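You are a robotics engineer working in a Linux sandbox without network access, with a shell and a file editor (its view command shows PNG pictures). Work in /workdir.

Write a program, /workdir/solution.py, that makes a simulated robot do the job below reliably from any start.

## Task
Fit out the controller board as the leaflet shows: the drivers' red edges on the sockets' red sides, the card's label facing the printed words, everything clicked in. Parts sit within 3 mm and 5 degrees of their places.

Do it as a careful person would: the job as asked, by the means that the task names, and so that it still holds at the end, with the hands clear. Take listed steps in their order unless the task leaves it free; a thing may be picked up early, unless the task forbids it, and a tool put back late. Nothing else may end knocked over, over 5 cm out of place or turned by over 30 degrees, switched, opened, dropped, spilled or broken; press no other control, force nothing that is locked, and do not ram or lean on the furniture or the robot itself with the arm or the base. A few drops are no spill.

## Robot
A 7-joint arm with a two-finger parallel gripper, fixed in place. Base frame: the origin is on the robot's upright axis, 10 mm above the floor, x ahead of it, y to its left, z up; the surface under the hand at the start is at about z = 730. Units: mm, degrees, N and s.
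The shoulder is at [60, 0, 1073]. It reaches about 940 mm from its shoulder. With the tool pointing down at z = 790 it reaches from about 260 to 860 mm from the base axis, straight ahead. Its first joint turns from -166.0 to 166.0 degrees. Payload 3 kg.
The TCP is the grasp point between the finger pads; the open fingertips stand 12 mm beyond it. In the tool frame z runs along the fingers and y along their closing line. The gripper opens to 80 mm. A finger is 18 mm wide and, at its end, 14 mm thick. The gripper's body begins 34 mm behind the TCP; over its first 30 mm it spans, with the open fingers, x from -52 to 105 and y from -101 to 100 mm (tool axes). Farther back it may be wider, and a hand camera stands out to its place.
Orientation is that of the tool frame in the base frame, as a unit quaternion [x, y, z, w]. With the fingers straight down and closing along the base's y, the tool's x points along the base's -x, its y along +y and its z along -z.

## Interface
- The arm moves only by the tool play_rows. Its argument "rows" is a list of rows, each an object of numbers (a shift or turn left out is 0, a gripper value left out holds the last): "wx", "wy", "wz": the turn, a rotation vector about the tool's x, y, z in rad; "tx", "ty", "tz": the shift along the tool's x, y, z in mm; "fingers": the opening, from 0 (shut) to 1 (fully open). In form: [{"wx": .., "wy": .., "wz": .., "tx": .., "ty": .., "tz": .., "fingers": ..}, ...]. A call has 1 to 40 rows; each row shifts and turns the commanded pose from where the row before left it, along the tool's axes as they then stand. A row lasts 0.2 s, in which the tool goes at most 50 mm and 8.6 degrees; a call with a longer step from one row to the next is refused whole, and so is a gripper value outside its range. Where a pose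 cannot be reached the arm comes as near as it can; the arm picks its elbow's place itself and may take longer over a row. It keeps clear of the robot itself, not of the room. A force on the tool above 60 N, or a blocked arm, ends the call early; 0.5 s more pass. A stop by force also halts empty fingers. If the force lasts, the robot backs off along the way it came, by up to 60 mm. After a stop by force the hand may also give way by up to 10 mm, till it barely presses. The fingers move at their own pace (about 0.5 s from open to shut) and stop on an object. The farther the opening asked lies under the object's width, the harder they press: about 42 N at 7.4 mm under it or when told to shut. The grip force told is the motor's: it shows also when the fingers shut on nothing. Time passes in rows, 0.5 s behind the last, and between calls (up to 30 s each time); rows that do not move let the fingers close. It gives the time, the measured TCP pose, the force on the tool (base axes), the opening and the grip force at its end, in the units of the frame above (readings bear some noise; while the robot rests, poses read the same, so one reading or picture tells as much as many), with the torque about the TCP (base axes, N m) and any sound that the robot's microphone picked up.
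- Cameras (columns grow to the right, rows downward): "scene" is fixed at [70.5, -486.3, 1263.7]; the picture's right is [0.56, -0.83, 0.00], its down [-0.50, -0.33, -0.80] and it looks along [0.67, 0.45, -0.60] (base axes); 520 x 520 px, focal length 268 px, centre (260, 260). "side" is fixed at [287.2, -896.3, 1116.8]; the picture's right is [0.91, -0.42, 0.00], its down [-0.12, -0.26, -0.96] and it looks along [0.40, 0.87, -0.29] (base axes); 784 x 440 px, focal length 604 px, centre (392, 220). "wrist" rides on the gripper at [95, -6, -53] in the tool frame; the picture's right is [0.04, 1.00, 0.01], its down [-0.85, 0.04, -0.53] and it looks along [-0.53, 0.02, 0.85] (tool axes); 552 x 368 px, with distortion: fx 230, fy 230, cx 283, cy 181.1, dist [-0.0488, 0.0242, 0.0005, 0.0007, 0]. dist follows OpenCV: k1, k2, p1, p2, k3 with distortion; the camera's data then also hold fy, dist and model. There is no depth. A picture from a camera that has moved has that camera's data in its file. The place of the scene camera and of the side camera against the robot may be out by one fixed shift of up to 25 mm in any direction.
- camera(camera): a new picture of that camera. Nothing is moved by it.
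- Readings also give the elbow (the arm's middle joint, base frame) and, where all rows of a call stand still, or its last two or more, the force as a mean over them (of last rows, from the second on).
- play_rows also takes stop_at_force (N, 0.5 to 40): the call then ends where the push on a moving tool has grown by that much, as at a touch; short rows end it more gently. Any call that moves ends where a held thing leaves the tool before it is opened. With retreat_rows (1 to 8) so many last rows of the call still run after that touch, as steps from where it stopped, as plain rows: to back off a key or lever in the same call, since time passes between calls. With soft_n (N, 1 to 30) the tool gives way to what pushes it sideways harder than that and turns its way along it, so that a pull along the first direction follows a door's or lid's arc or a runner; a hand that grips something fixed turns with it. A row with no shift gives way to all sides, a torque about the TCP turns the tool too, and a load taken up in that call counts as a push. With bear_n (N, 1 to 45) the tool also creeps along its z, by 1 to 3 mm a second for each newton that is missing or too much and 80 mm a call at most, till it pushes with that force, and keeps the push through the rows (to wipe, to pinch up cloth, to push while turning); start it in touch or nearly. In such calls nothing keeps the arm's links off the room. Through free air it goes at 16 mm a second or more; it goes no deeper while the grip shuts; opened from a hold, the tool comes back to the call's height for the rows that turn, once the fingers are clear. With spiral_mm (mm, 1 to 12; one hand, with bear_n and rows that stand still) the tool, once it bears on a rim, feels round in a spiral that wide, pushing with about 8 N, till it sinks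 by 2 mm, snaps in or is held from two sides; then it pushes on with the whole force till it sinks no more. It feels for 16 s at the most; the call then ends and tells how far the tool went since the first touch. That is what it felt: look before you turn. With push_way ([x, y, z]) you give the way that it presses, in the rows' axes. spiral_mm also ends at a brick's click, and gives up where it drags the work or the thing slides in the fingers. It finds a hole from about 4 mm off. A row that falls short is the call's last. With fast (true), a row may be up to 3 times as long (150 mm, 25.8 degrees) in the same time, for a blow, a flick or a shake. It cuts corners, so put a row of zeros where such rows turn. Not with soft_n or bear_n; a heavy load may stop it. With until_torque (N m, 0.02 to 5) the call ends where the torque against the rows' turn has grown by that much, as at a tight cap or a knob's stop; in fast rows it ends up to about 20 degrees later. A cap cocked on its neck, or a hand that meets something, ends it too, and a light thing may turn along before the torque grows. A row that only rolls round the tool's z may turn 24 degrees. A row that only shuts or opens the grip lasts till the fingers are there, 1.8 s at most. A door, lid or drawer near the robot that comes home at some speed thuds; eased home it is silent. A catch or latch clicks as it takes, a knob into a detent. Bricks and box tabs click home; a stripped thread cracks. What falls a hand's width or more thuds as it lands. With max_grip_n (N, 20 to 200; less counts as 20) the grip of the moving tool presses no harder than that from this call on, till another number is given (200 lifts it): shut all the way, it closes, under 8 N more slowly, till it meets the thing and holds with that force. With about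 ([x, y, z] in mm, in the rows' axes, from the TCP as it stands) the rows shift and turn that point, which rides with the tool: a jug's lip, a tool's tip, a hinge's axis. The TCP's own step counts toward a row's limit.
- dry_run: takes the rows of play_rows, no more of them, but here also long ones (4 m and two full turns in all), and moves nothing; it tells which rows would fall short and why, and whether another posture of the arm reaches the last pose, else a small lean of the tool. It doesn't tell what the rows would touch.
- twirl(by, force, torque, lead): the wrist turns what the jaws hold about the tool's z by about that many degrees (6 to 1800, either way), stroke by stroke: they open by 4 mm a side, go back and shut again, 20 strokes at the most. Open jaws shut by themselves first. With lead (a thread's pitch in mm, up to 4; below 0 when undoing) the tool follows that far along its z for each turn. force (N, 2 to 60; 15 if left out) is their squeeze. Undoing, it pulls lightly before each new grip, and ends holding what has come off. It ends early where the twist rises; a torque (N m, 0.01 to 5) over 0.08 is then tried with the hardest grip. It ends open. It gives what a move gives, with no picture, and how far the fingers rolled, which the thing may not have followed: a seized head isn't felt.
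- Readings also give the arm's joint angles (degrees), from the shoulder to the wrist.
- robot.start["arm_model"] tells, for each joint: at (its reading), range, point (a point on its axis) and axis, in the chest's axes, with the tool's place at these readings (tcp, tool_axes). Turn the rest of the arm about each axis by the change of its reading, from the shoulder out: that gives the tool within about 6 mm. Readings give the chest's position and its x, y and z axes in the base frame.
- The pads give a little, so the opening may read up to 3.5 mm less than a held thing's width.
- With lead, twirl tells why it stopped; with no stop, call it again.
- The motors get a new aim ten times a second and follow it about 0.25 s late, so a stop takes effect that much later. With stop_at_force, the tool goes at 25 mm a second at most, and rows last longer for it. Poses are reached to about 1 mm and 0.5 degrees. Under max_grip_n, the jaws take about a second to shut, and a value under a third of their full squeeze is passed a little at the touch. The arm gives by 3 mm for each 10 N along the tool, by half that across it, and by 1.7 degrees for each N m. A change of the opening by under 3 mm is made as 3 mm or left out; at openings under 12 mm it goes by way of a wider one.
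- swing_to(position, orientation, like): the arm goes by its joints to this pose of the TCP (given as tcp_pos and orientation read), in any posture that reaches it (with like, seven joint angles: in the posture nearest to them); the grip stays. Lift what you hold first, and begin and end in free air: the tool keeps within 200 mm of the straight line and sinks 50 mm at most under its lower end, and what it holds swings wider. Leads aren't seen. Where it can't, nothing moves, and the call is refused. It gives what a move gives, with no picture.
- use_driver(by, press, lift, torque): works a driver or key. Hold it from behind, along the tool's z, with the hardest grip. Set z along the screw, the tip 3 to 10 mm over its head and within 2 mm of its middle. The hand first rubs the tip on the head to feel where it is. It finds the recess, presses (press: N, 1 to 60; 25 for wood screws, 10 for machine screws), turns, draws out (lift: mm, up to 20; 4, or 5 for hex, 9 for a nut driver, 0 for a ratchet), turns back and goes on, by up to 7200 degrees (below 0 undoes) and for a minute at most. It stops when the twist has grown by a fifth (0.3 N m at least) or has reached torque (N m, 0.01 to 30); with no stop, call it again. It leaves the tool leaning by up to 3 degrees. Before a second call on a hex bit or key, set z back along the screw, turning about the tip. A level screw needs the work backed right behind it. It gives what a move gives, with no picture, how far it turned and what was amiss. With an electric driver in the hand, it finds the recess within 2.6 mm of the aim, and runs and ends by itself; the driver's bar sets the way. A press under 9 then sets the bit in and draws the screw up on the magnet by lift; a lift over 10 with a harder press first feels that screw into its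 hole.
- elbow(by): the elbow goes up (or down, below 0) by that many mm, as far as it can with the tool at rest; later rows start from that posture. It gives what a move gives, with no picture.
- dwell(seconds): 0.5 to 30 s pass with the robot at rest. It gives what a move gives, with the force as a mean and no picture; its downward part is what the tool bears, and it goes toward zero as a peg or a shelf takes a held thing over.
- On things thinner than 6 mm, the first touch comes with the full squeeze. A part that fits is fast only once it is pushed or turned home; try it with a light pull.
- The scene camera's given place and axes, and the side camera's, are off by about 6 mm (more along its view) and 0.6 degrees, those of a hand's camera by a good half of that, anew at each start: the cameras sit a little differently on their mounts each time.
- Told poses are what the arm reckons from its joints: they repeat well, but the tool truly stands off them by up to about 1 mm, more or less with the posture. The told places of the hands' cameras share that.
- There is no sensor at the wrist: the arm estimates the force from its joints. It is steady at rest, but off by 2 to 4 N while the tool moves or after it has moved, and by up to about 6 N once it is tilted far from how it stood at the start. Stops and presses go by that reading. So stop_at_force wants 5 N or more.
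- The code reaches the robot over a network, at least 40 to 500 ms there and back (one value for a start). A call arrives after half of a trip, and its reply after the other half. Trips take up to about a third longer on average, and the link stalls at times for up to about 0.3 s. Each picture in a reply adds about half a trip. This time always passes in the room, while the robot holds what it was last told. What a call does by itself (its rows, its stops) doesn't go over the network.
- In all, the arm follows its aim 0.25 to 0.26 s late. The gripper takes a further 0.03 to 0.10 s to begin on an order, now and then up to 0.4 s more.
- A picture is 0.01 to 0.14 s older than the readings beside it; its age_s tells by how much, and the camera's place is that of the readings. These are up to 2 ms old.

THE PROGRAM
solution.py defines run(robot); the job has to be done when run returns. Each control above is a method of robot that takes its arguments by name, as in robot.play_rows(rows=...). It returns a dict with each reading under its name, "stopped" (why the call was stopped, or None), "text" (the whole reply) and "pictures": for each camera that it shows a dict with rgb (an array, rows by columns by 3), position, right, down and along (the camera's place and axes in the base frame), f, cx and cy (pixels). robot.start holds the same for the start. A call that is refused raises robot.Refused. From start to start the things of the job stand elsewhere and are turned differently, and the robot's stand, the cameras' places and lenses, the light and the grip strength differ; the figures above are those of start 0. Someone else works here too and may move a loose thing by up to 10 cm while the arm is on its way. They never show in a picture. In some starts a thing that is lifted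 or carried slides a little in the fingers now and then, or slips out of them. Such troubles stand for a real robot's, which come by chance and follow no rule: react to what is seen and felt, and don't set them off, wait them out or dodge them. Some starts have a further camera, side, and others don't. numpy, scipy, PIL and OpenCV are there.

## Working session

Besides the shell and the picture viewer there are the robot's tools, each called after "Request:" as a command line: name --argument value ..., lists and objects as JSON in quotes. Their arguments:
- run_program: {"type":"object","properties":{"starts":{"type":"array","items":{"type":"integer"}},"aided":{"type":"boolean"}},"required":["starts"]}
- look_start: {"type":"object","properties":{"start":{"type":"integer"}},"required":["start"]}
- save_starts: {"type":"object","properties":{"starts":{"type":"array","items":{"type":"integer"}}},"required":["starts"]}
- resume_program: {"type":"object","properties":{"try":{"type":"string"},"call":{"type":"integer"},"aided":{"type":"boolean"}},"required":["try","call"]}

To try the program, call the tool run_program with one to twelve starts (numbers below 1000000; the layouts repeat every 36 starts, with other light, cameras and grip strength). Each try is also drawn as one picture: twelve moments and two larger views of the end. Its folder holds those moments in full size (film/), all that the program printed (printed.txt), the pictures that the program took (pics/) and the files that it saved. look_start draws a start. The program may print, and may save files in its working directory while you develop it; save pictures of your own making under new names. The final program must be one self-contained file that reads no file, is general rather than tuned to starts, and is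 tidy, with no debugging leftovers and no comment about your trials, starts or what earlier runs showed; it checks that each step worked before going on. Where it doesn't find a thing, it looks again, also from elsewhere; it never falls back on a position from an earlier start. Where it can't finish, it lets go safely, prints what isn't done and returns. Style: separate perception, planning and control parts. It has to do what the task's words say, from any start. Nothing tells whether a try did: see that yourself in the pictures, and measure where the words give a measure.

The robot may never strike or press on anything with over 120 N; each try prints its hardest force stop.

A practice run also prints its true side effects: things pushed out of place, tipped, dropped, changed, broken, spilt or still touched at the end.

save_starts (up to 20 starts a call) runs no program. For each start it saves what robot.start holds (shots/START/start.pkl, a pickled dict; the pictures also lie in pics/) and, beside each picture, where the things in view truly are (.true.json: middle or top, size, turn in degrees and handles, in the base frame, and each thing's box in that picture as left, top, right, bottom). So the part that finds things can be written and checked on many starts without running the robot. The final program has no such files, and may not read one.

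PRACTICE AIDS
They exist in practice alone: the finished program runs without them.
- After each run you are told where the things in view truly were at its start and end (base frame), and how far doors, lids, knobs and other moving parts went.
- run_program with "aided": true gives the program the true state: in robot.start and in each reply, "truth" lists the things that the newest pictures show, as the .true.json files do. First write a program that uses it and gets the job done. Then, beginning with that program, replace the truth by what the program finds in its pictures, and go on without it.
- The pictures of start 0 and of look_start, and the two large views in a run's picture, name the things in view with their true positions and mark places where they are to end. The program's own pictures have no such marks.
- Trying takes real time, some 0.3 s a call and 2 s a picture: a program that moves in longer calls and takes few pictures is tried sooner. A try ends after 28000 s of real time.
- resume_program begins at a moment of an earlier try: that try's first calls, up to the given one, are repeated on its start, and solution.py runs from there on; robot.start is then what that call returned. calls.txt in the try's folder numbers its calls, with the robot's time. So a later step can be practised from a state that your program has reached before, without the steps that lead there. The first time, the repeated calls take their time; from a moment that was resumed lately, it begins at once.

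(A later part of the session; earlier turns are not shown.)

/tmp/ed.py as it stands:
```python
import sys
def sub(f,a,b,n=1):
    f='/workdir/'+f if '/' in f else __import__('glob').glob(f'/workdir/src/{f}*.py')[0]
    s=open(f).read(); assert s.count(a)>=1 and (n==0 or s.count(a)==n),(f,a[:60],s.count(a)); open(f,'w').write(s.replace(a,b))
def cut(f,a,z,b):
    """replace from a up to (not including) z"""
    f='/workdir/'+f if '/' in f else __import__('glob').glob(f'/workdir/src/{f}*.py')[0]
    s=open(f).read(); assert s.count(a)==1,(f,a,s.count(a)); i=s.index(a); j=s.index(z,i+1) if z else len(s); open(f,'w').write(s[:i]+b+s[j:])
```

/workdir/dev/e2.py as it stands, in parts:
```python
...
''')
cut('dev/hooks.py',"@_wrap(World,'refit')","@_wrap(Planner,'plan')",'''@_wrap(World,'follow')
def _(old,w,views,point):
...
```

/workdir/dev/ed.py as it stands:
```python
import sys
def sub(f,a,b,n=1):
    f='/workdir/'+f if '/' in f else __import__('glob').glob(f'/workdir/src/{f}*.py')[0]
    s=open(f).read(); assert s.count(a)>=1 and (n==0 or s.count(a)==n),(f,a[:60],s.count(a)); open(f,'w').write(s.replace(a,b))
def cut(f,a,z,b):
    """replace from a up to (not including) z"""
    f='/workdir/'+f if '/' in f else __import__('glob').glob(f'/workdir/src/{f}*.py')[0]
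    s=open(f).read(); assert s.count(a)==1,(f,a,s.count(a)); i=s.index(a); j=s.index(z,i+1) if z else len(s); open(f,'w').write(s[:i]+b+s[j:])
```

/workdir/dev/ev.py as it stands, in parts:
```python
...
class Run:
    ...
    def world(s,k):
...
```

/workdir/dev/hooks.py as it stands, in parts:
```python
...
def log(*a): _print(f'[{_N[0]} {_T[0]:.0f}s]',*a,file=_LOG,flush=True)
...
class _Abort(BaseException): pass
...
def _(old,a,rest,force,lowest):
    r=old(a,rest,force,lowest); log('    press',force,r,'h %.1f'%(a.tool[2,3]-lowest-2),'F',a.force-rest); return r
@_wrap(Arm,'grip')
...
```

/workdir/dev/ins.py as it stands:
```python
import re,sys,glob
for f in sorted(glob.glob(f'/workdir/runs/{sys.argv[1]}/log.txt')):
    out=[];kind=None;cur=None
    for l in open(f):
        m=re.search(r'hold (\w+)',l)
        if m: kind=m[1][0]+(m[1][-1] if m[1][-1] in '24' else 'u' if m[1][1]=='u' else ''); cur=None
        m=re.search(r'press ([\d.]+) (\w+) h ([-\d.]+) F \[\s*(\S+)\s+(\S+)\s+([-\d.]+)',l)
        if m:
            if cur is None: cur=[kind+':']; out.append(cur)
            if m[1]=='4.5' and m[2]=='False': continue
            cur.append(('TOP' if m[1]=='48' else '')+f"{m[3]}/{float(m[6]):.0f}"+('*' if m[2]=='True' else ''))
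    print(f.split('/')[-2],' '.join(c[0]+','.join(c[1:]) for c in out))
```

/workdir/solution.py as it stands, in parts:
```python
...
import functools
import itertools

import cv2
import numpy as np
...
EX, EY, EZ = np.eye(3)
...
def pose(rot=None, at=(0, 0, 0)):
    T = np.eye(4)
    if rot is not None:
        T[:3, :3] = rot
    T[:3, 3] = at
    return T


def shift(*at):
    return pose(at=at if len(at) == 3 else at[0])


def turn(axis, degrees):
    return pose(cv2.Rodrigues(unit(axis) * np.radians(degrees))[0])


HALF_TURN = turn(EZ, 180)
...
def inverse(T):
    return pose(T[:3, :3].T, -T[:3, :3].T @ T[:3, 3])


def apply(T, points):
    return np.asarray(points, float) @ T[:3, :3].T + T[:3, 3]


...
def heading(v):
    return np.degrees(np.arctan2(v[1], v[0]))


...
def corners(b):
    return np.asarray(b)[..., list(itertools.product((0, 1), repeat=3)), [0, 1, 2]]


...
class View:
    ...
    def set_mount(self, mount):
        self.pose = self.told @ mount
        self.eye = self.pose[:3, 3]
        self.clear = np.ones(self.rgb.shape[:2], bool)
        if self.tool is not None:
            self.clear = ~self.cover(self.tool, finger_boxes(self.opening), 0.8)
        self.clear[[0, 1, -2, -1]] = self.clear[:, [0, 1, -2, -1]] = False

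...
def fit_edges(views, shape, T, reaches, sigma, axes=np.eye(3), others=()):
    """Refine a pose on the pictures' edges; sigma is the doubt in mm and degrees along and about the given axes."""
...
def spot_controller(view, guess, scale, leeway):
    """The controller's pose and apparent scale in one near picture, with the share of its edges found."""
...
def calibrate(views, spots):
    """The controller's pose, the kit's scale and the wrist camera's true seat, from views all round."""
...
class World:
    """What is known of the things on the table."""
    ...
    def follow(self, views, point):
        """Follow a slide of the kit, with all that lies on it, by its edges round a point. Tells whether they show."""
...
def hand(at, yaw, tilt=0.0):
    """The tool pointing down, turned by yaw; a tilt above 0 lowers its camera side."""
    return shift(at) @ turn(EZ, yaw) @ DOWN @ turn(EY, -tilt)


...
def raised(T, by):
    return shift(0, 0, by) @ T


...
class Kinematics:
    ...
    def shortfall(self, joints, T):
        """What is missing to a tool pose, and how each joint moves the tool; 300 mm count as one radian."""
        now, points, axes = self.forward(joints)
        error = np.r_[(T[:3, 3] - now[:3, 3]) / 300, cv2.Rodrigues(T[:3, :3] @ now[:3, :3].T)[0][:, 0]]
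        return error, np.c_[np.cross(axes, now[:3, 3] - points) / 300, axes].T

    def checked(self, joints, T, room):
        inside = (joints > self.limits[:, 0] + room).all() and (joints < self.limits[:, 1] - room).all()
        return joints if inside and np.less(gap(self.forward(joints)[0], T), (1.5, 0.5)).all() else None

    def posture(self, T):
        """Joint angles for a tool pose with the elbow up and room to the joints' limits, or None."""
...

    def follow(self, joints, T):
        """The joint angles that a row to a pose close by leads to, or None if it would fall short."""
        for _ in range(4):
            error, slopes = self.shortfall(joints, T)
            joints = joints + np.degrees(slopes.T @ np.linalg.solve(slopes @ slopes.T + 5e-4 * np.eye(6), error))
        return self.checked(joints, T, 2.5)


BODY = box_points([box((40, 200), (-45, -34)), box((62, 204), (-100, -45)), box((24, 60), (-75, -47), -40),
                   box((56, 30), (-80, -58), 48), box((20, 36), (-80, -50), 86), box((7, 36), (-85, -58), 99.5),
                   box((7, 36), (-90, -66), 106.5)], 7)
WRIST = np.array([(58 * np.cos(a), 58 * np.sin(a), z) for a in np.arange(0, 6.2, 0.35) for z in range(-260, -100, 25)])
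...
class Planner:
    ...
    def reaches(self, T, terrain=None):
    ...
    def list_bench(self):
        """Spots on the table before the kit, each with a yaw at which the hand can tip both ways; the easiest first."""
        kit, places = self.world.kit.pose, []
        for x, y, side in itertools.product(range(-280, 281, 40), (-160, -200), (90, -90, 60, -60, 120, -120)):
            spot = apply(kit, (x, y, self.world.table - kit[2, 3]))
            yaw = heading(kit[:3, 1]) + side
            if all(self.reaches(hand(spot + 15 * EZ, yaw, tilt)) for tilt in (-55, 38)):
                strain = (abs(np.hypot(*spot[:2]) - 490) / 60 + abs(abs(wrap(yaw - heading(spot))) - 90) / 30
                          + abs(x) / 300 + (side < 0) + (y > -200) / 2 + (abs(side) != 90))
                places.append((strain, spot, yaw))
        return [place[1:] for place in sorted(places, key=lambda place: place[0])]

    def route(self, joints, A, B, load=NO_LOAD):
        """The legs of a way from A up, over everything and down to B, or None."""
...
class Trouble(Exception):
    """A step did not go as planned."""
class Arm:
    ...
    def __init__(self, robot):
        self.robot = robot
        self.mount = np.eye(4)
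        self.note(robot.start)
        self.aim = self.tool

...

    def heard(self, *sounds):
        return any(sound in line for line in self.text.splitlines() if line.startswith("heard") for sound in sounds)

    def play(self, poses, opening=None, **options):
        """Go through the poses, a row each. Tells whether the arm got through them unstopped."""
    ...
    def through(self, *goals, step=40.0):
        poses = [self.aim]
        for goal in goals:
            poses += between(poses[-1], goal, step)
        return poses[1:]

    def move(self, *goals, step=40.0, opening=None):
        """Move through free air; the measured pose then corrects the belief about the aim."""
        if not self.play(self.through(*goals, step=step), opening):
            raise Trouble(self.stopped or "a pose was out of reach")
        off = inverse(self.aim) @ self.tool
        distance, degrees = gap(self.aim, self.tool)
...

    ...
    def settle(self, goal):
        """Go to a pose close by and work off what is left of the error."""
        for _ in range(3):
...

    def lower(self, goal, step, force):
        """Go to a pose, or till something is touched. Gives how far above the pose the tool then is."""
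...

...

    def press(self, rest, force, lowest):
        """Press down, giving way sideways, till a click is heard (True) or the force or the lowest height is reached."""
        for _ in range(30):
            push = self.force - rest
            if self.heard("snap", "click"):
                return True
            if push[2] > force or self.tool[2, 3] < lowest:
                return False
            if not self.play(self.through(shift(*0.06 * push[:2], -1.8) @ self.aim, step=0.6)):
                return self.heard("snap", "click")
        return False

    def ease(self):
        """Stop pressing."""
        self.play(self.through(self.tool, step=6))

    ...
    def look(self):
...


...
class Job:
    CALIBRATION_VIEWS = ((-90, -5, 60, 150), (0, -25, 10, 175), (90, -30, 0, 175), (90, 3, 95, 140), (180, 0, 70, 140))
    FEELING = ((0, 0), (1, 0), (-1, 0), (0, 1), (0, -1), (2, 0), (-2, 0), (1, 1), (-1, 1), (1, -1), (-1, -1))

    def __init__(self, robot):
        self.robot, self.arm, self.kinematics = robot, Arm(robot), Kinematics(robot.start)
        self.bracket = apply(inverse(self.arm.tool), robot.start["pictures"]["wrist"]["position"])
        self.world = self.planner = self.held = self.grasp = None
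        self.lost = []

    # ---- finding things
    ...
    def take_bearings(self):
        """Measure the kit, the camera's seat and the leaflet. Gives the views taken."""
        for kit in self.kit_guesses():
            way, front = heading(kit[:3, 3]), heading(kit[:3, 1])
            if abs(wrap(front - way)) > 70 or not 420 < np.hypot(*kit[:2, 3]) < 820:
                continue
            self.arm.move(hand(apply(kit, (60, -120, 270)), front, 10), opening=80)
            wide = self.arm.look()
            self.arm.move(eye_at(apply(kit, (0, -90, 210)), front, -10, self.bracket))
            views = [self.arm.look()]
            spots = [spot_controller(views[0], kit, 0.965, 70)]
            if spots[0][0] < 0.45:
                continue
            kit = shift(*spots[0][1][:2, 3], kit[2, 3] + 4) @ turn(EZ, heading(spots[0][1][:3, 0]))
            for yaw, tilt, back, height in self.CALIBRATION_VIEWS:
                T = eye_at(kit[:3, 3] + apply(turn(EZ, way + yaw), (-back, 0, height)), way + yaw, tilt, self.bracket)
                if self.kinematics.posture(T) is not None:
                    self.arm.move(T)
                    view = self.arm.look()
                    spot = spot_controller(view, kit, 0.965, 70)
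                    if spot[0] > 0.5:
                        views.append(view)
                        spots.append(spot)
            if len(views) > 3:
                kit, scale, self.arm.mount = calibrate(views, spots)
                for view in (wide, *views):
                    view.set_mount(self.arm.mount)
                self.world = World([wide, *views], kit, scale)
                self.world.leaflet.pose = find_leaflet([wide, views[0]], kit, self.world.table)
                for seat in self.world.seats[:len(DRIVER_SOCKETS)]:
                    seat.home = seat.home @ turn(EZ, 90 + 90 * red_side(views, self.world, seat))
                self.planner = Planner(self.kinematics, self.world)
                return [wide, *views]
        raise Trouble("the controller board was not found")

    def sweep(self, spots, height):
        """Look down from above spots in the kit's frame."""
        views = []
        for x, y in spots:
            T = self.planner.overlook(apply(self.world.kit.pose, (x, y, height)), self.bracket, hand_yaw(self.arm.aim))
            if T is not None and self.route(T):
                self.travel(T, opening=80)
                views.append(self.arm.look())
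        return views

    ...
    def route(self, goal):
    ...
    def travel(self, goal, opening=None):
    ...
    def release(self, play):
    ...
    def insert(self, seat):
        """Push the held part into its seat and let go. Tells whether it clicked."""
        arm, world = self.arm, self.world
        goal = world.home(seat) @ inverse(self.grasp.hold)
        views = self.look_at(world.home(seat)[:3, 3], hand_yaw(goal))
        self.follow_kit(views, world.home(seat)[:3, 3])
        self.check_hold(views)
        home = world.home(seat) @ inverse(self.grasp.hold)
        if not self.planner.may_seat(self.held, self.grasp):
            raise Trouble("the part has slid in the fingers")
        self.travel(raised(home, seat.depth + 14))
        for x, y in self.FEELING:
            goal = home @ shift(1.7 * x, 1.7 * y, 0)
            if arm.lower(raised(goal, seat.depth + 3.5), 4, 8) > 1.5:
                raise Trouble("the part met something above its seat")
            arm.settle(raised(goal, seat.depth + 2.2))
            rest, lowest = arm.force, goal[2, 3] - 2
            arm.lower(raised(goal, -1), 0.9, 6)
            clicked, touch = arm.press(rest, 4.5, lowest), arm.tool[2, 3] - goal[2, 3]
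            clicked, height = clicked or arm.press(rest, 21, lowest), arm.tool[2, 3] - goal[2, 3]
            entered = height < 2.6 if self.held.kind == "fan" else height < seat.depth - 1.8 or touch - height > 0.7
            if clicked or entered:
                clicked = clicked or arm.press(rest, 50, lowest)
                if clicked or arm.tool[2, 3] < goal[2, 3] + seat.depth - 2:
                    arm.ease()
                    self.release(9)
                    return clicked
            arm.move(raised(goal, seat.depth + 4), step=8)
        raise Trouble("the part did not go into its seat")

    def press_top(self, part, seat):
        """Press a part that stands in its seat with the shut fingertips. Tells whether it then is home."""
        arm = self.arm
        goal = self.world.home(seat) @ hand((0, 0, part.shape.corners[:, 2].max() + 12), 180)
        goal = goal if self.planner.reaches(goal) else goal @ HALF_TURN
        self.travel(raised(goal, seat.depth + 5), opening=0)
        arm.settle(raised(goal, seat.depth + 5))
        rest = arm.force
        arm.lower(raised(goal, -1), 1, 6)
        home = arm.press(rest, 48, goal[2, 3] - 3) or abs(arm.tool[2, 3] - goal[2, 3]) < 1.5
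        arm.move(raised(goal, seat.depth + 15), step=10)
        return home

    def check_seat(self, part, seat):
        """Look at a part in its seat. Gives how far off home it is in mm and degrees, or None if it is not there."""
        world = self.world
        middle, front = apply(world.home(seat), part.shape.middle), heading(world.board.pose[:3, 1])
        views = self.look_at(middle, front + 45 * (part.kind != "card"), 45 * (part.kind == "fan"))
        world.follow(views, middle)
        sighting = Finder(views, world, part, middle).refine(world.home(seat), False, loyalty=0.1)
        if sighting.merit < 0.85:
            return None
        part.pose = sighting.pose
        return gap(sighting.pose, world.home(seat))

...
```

```bash
cd /workdir/dev && cat > e3.py <<'EOF'
from ed import *
sub('70','''    CALIBRATION_VIEWS = ((-90, -5, 60, 150), (0, -25, 10, 175), (90, -30, 0, 175), (90, 3, 95, 140), (180, 0, 70, 140))
''','''    CALIBRATION_VIEWS = ((-90, 0, 0), (0, 0, 0), (0, -30, -65), (0, -30, 65), (90, -30, -55), (90, -30, 40), (90, 0, 0), (180, 0, 0))
''')
cut('70','            for yaw, tilt, back, height in self.CALIBRATION_VIEWS:','                self.world = World(','''            views, spots = [], []
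            for yaw, x, y in self.CALIBRATION_VIEWS:
                T = hand(apply(kit, (0, -10, 88)), way + yaw) @ shift(x, y, 0)
                if self.kinematics.posture(T) is not None:
                    self.arm.move(T)
                    view = self.arm.look()
                    spot = spot_controller(view, kit, 0.965, 70)
                    if spot[0] > 0.5:
                        views.append(view)
                        spots.append(spot)
            if len(views) > 4:
                kit, scale, mount = calibrate(views, spots)
                rise = self.feel_height(apply(kit, (0, 24 * scale, 18 * scale)), front + 90)
                kit, self.arm.mount = raised(kit, rise), shift(rise * views[0].told[2, :3]) @ mount
                views = [near, *views]
                for view in (wide, *views):
                    view.set_mount(self.arm.mount)
''')
sub('70','''            views = [self.arm.look()]
            spots = [spot_controller(views[0], kit, 0.965, 70)]
            if spots[0][0] < 0.45:
                continue
            kit = shift(*spots[0][1][:2, 3], kit[2, 3] + 4) @ turn(EZ, heading(spots[0][1][:3, 0]))
''','''            near = self.arm.look()
            share, seen, _ = spot_controller(near, kit, 0.965, 70)
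            if share < 0.45:
                continue
            kit = shift(*seen[:2, 3], kit[2, 3] + 4) @ turn(EZ, heading(seen[:3, 0]))
''')
sub('70','    def sweep(self','''    def feel_height(self, point, yaw):
        """How much higher than thought a level surface lies, by a light touch with the shut fingertips."""
        arm, goal = self.arm, hand(point + 12 * EZ, yaw)
        arm.move(raised(goal, 55), opening=0)
        arm.settle(raised(goal, 16))
        height = arm.touch(raised(goal, -14)) - 14
        arm.ease()
        arm.move(raised(goal, 55), step=15)
        if not -12 < height < 14:
            raise Trouble("the controller board was not felt where it was seen")
        return height

    def sweep(self''')
sub('60','    def ease(self):','''    def touch(self, goal):
        """Go down toward a pose till the tool bears lightly on something. Gives how far above the pose it then is."""
        rest = self.force
        self.lower(goal, 0.9, 6)
        self.press(rest, 5, goal[2, 3] - 1)
        return self.tool[2, 3] - goal[2, 3]

    def ease(self):''')
sub('60','''
    def heard(self, *sounds):
        return any(sound in line for line in self.text.splitlines() if line.startswith("heard") for sound in sounds)
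''','''        for line in self.text.splitlines():
            for sound in re.findall("snap|click|pop", line) if line.startswith("heard") else ():
                self.clicked = sound != "pop"
''')
sub('60','''        self.mount = np.eye(4)
''','''        self.mount, self.clicked = np.eye(4), False
''')
sub('00','import itertools\n','import itertools\nimport re\n')
cut('60','    def press(self','    def touch(','''    def press(self, rest, force, lowest):
        """Press down, giving way sideways, till a click is heard or the force or the lowest height is reached."""
        for _ in range(30):
            push = self.force - rest
            if self.clicked or push[2] > force or self.tool[2, 3] < lowest:
                break
            if not self.play(self.through(shift(*0.06 * push[:2], -1.8) @ self.aim, step=0.6)):
                break

''')
cut('70','        self.travel(raised(home, seat.depth + 14))','    def check_seat','''        self.travel(raised(home, seat.depth + 14))
        arm.clicked = False
        for x, y in self.FEELING:
            if self.push_in(home @ shift(1.7 * x, 1.7 * y, 0), seat.depth):
                clicked = arm.clicked
                self.release(9)
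                return clicked
        raise Trouble("the part did not go into its seat")

    def push_in(self, goal, depth):
        """One try to push the held part home at a tool pose. Tells whether it went in; if not, it is lifted again."""
        arm = self.arm
        if arm.lower(raised(goal, depth + 3.5), 4, 8) > 1.5:
            raise Trouble("the part met something above its seat")
        arm.settle(raised(goal, depth + 2.2))
        rest, lowest = arm.force, goal[2, 3] - 2.5
        touch = arm.touch(raised(goal, -1)) - 1
        arm.press(rest, 21, lowest)
        height = arm.tool[2, 3] - goal[2, 3]
        if height < 2.6 if self.held.kind == "fan" else height < depth - 1.8 or touch - height > 0.7:
            arm.press(rest, 50, lowest)
        height = arm.tool[2, 3] - goal[2, 3]
        arm.ease()
        if arm.clicked or min(height, arm.tool[2, 3] - goal[2, 3]) < (2.6 if self.held.kind == "fan" else depth - 2):
            return True
        arm.move(raised(arm.aim, goal[2, 3] + depth + 4 - arm.aim[2, 3]), step=3)
        return False

    def press_top(self, part, seat):
        """Press a part that stands in its seat with the shut fingertips. Tells whether it then is home."""
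        arm = self.arm
        goal = self.world.home(seat) @ hand((0, 0, part.shape.corners[:, 2].max() + 12), 180)
        goal = goal if self.planner.reaches(goal) else goal @ HALF_TURN
        self.travel(raised(goal, seat.depth + 5), opening=0)
        arm.settle(raised(goal, seat.depth + 5))
        rest, arm.clicked = arm.force, False
        arm.touch(raised(goal, -1))
        arm.press(rest, 48, goal[2, 3] - 3)
        home = arm.clicked or abs(arm.tool[2, 3] - goal[2, 3]) < 1.5
        arm.ease()
        arm.move(raised(arm.aim, seat.depth + 15), step=10)
        return home

''')
cut('40','    def follow(self, joints, T):',None,'''    def follow(self, joints, T):
        """The joint angles that a row to a pose close by leads to, or None if it would fall short."""
        free = np.ones(len(joints), bool)
        for _ in range(5):
            error, slopes = self.shortfall(joints, T)
            slopes = slopes * free
            wanted = joints + np.degrees(slopes.T @ np.linalg.solve(slopes @ slopes.T + 5e-4 * np.eye(6), error))
            joints = np.clip(wanted, *(self.limits + [3, -3]).T)
            free &= joints == wanted
        return self.checked(joints, T, 0)
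''')
sub('50','''(abs(np.hypot(*spot[:2]) - 490) / 60 + ''','''(max(520 - np.hypot(*spot[:2]), 0) / 35 + ''')
sub('dev/hooks.py',"r=old(a,rest,force,lowest); log('    press',force,r,'h %.1f'%(a.tool[2,3]-lowest-2)","r=old(a,rest,force,lowest); log('    press',force,a.clicked,'h %.1f'%(a.tool[2,3]-lowest-{5:2,48:3}.get(force,2.5))")
sub('dev/ins.py',"m[1]=='4.5'","m[1] in('4.5','5')")
EOF
python e3.py; cat > exp_cal.py <<'EOF'

def _work(j):
    j.take_bearings(); w=j.world; K=w.board.pose; front=heading(K[:3,1]); out=[]
    for yaw in (90,180,0,-90):
        p=apply(K,(0,0,18)); vs=[]
        for T in [hand(p+55*EZ,front+yaw)@shift(-62,s,0) for s in (-48,48)]:
            if j.route(T): j.travel(T,opening=20); vs.append(j.arm.look())
        if len(vs)<2: continue
        T,sh=fit_edges(vs,w.board.shape,K,(4,2.5,1.5),(3,3,3,.001,.001,.6)); D=inverse(K)@T
        T2,sh=fit_edges(vs,w.board.shape,K,(4,2.5,1.5),(3,3,.01,.001,.001,.6))
        out.append(f'{yaw}:{D[:3,3]}{(inverse(K)@T2)[:2,3]}')
    k=[t for t in _D['views'][0]['truth'] if t['name']=='controller kit board'][0]
    _SHORT.append(' '.join(out)+' sc %.3f/%.3f z %.1f'%(w.scale,k['size'][0]/598,w.table-k['foot_top_z'][0])+f' m {j.arm.mount[:3,3]}')
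    raise _Abort()
Job.work=_work
EOF
cd ..; cat src/*.py dev/hooks.py dev/exp_cal.py > solution.py
```

```text
(no output)
```

Request:
run_program --starts '[2,3,9]' --aided true

```text
start 2: the program ran to its end; ended at 82 s after 43 calls; force stops 0; side effects: none; picture: runs/026_start2/film.png
truly, at the start (base frame, mm): stepper driver middle [363.0, 541.0, 760.0], turned -29.0 degrees; stepper driver middle [338.0, 482.0, 760.0], turned -162.0 degrees; stepper driver middle [389.0, 464.0, 760.0], turned 61.0 degrees; stepper driver middle [576.0, 561.0, 756.0], turned 14.0 degrees; stepper driver middle [607.0, 508.0, 760.0], turned -156.0 degrees; red fuse middle [838.0, 222.0, 747.0], turned -51.0 degrees; yellow fuse middle [776.0, 210.0, 755.0], turned -149.0 degrees; memory card middle [734.0, 200.0, 768.0], turned 157.0 degrees; two-way terminal plug middle [747.0, 351.0, 759.0], turned -128.0 degrees; four-way terminal plug middle [835.0, 289.0, 759.0], turned 144.0 degrees; fan bracket middle [486.0, 558.0, 769.0], turned -40.0 degrees; yellow towel middle [252.0, 752.0, 769.0], its own corners [[195.0, 840.0, 753.0], [192.0, 711.0, 745.0], [328.0, 654.0, 747.0], [248.0, 821.0, 760.0]], 20% lying open; controller board middle [579.0, 374.0, 775.0], turned -40.0 degrees; controller kit board middle [594.0, 392.0, 754.0], turned -40.0 degrees
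truly, at the end (base frame, mm): stepper driver middle [363.0, 541.0, 760.0], turned -29.0 degrees; stepper driver middle [339.0, 482.0, 760.0], turned -162.0 degrees; stepper driver middle [389.0, 464.0, 760.0], turned 61.0 degrees; stepper driver middle [576.0, 561.0, 756.0], turned 14.0 degrees; stepper driver middle [607.0, 508.0, 760.0], turned -156.0 degrees; red fuse middle [838.0, 222.0, 747.0], turned -51.0 degrees; yellow fuse middle [776.0, 210.0, 755.0], turned -149.0 degrees; memory card middle [734.0, 200.0, 768.0], turned 157.0 degrees; two-way terminal plug middle [747.0, 351.0, 759.0], turned -128.0 degrees; four-way terminal plug middle [835.0, 289.0, 759.0], turned 144.0 degrees; fan bracket middle [486.0, 558.0, 769.0], turned -40.0 degrees; controller board middle [579.0, 375.0, 775.0], turned -40.0 degrees; controller kit board middle [594.0, 392.0, 754.0], turned -40.0 degrees; controller leaflet middle [840.0, 550.0, 877.0], turned -35.0 degrees
90:[ 0.1  0.6 -0.1][0.1 0.6] 180:[0.2 0.3 0. ][0.2 0.3] 0:[ 0.2  0.4 -0. ][0.2 0.4] -90:[-0.1  0.7  0.4][0.1 0.7] sc 0.947/0.953 z -0.1 m [-4.8  1.2  2.7] | ABORT [sim 81s real 94s cpu 15s calls 43 pics 18]

start 3: the program ran to its end; ended at 89 s after 43 calls; force stops 0; side effects: none; picture: runs/026_start3/film.png
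truly, at the start (base frame, mm): stepper driver middle [641.0, -28.0, 758.0], turned -62.0 degrees; stepper driver middle [557.0, -127.0, 758.0], turned -40.0 degrees; stepper driver middle [642.0, 49.0, 754.0], turned 86.0 degrees; stepper driver middle [768.0, -17.0, 750.0], turned 64.0 degrees; stepper driver middle [786.0, -73.0, 754.0], turned -105.0 degrees; red fuse middle [554.0, -468.0, 746.0], turned -153.0 degrees; yellow fuse middle [538.0, -188.0, 750.0], turned -101.0 degrees; memory card middle [625.0, -511.0, 767.0], turned 85.0 degrees; two-way terminal plug middle [788.0, -129.0, 749.0], turned 142.0 degrees; four-way terminal plug middle [581.0, -394.0, 758.0], turned -79.0 degrees; fan bracket middle [701.0, -77.0, 768.0], turned 87.0 degrees; yellow towel middle [665.0, 237.0, 768.0], its own corners [[686.0, 340.0, 751.0], [593.0, 251.0, 744.0], [650.0, 114.0, 746.0], [710.0, 289.0, 759.0]], 20% lying open
truly, at the end (base frame, mm): stepper driver middle [641.0, -28.0, 758.0], turned -62.0 degrees; stepper driver middle [557.0, -127.0, 758.0], turned -40.0 degrees; stepper driver middle [642.0, 49.0, 754.0], turned 86.0 degrees; stepper driver middle [768.0, -17.0, 750.0], turned 64.0 degrees; stepper driver middle [786.0, -73.0, 754.0], turned -105.0 degrees; red fuse middle [554.0, -468.0, 746.0], turned -153.0 degrees; yellow fuse middle [538.0, -188.0, 750.0], turned -101.0 degrees; memory card middle [626.0, -511.0, 767.0], turned 85.0 degrees; two-way terminal plug middle [788.0, -129.0, 749.0], turned 142.0 degrees; four-way terminal plug middle [581.0, -394.0, 758.0], turned -79.0 degrees; fan bracket middle [701.0, -77.0, 768.0], turned 87.0 degrees; controller board middle [632.0, -261.0, 774.0], turned -85.0 degrees; controller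 kit board middle [654.0, -259.0, 752.0], turned -85.0 degrees; controller leaflet middle [950.0, -379.0, 876.0], turned -90.0 degrees
90:[ 0.2  0.5 -0. ][0.2 0.5] 180:[0.5 0.5 0.1][0.5 0.4] 0:[0.1 0.6 0.1][0.1 0.6] -90:[ 0.3  0.7 -0.1][0.2 0.7] sc 0.929/0.936 z 0.9 m [ 2.7 -1.3  3.8] | ABORT [sim 88s real 98s cpu 15s calls 43 pics 18]

start 9: the program ran to its end; ended at 86 s after 47 calls; force stops 0; side effects: none; picture: runs/026_start9/film.png
truly, at the start (base frame, mm): stepper driver middle [534.0, 563.0, 761.0], turned -33.0 degrees; stepper driver middle [591.0, 561.0, 761.0], turned 93.0 degrees; stepper driver middle [504.0, 500.0, 761.0], turned 174.0 degrees; stepper driver middle [708.0, 493.0, 752.0], turned -88.0 degrees; stepper driver middle [604.0, 443.0, 761.0], turned -92.0 degrees; red fuse middle [513.0, 70.0, 752.0], turned -83.0 degrees; yellow fuse middle [482.0, 323.0, 747.0], turned 160.0 degrees; memory card middle [542.0, 9.0, 769.0], turned 85.0 degrees; two-way terminal plug middle [682.0, 117.0, 760.0], turned -43.0 degrees; four-way terminal plug middle [681.0, 66.0, 760.0], turned -146.0 degrees; fan bracket middle [648.0, 479.0, 770.0], turned 95.0 degrees; controller board middle [584.0, 278.0, 777.0], turned -85.0 degrees; controller kit board middle [607.0, 280.0, 754.0], turned -85.0 degrees; controller leaflet middle [849.0, 177.0, 878.0], turned -84.0 degrees
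truly, at the end (base frame, mm): stepper driver middle [534.0, 564.0, 761.0], turned -33.0 degrees; stepper driver middle [591.0, 561.0, 761.0], turned 93.0 degrees; stepper driver middle [504.0, 500.0, 761.0], turned 174.0 degrees; stepper driver middle [708.0, 493.0, 752.0], turned -88.0 degrees; stepper driver middle [604.0, 443.0, 761.0], turned -92.0 degrees; red fuse middle [513.0, 70.0, 752.0], turned -83.0 degrees; yellow fuse middle [482.0, 323.0, 747.0], turned 160.0 degrees; memory card middle [542.0, 9.0, 769.0], turned 85.0 degrees; two-way terminal plug middle [682.0, 117.0, 760.0], turned -43.0 degrees; four-way terminal plug middle [681.0, 67.0, 760.0], turned -146.0 degrees; fan bracket middle [648.0, 479.0, 770.0], turned 95.0 degrees; controller board middle [584.0, 278.0, 777.0], turned -85.0 degrees; controller kit board middle [607.0, 280.0, 754.0], turned -85.0 degrees; controller leaflet middle [849.0, 177.0, 878.0], turned -84.0 degrees
90:[ 1.2  0.4 -0.3][1.3 0.4] 180:[ 0.9  0.8 -0.8][0.5 1.2] 0:[ 0.6  0.6 -0.6][0.5 0.2] -90:[ 0.5  0.4 -0.2][0.5 0.4] sc 0.964/0.977 z 0.9 m [-2.3 -3.7  3.2] | ABORT [sim 86s real 96s cpu 15s calls 47 pics 18]
```

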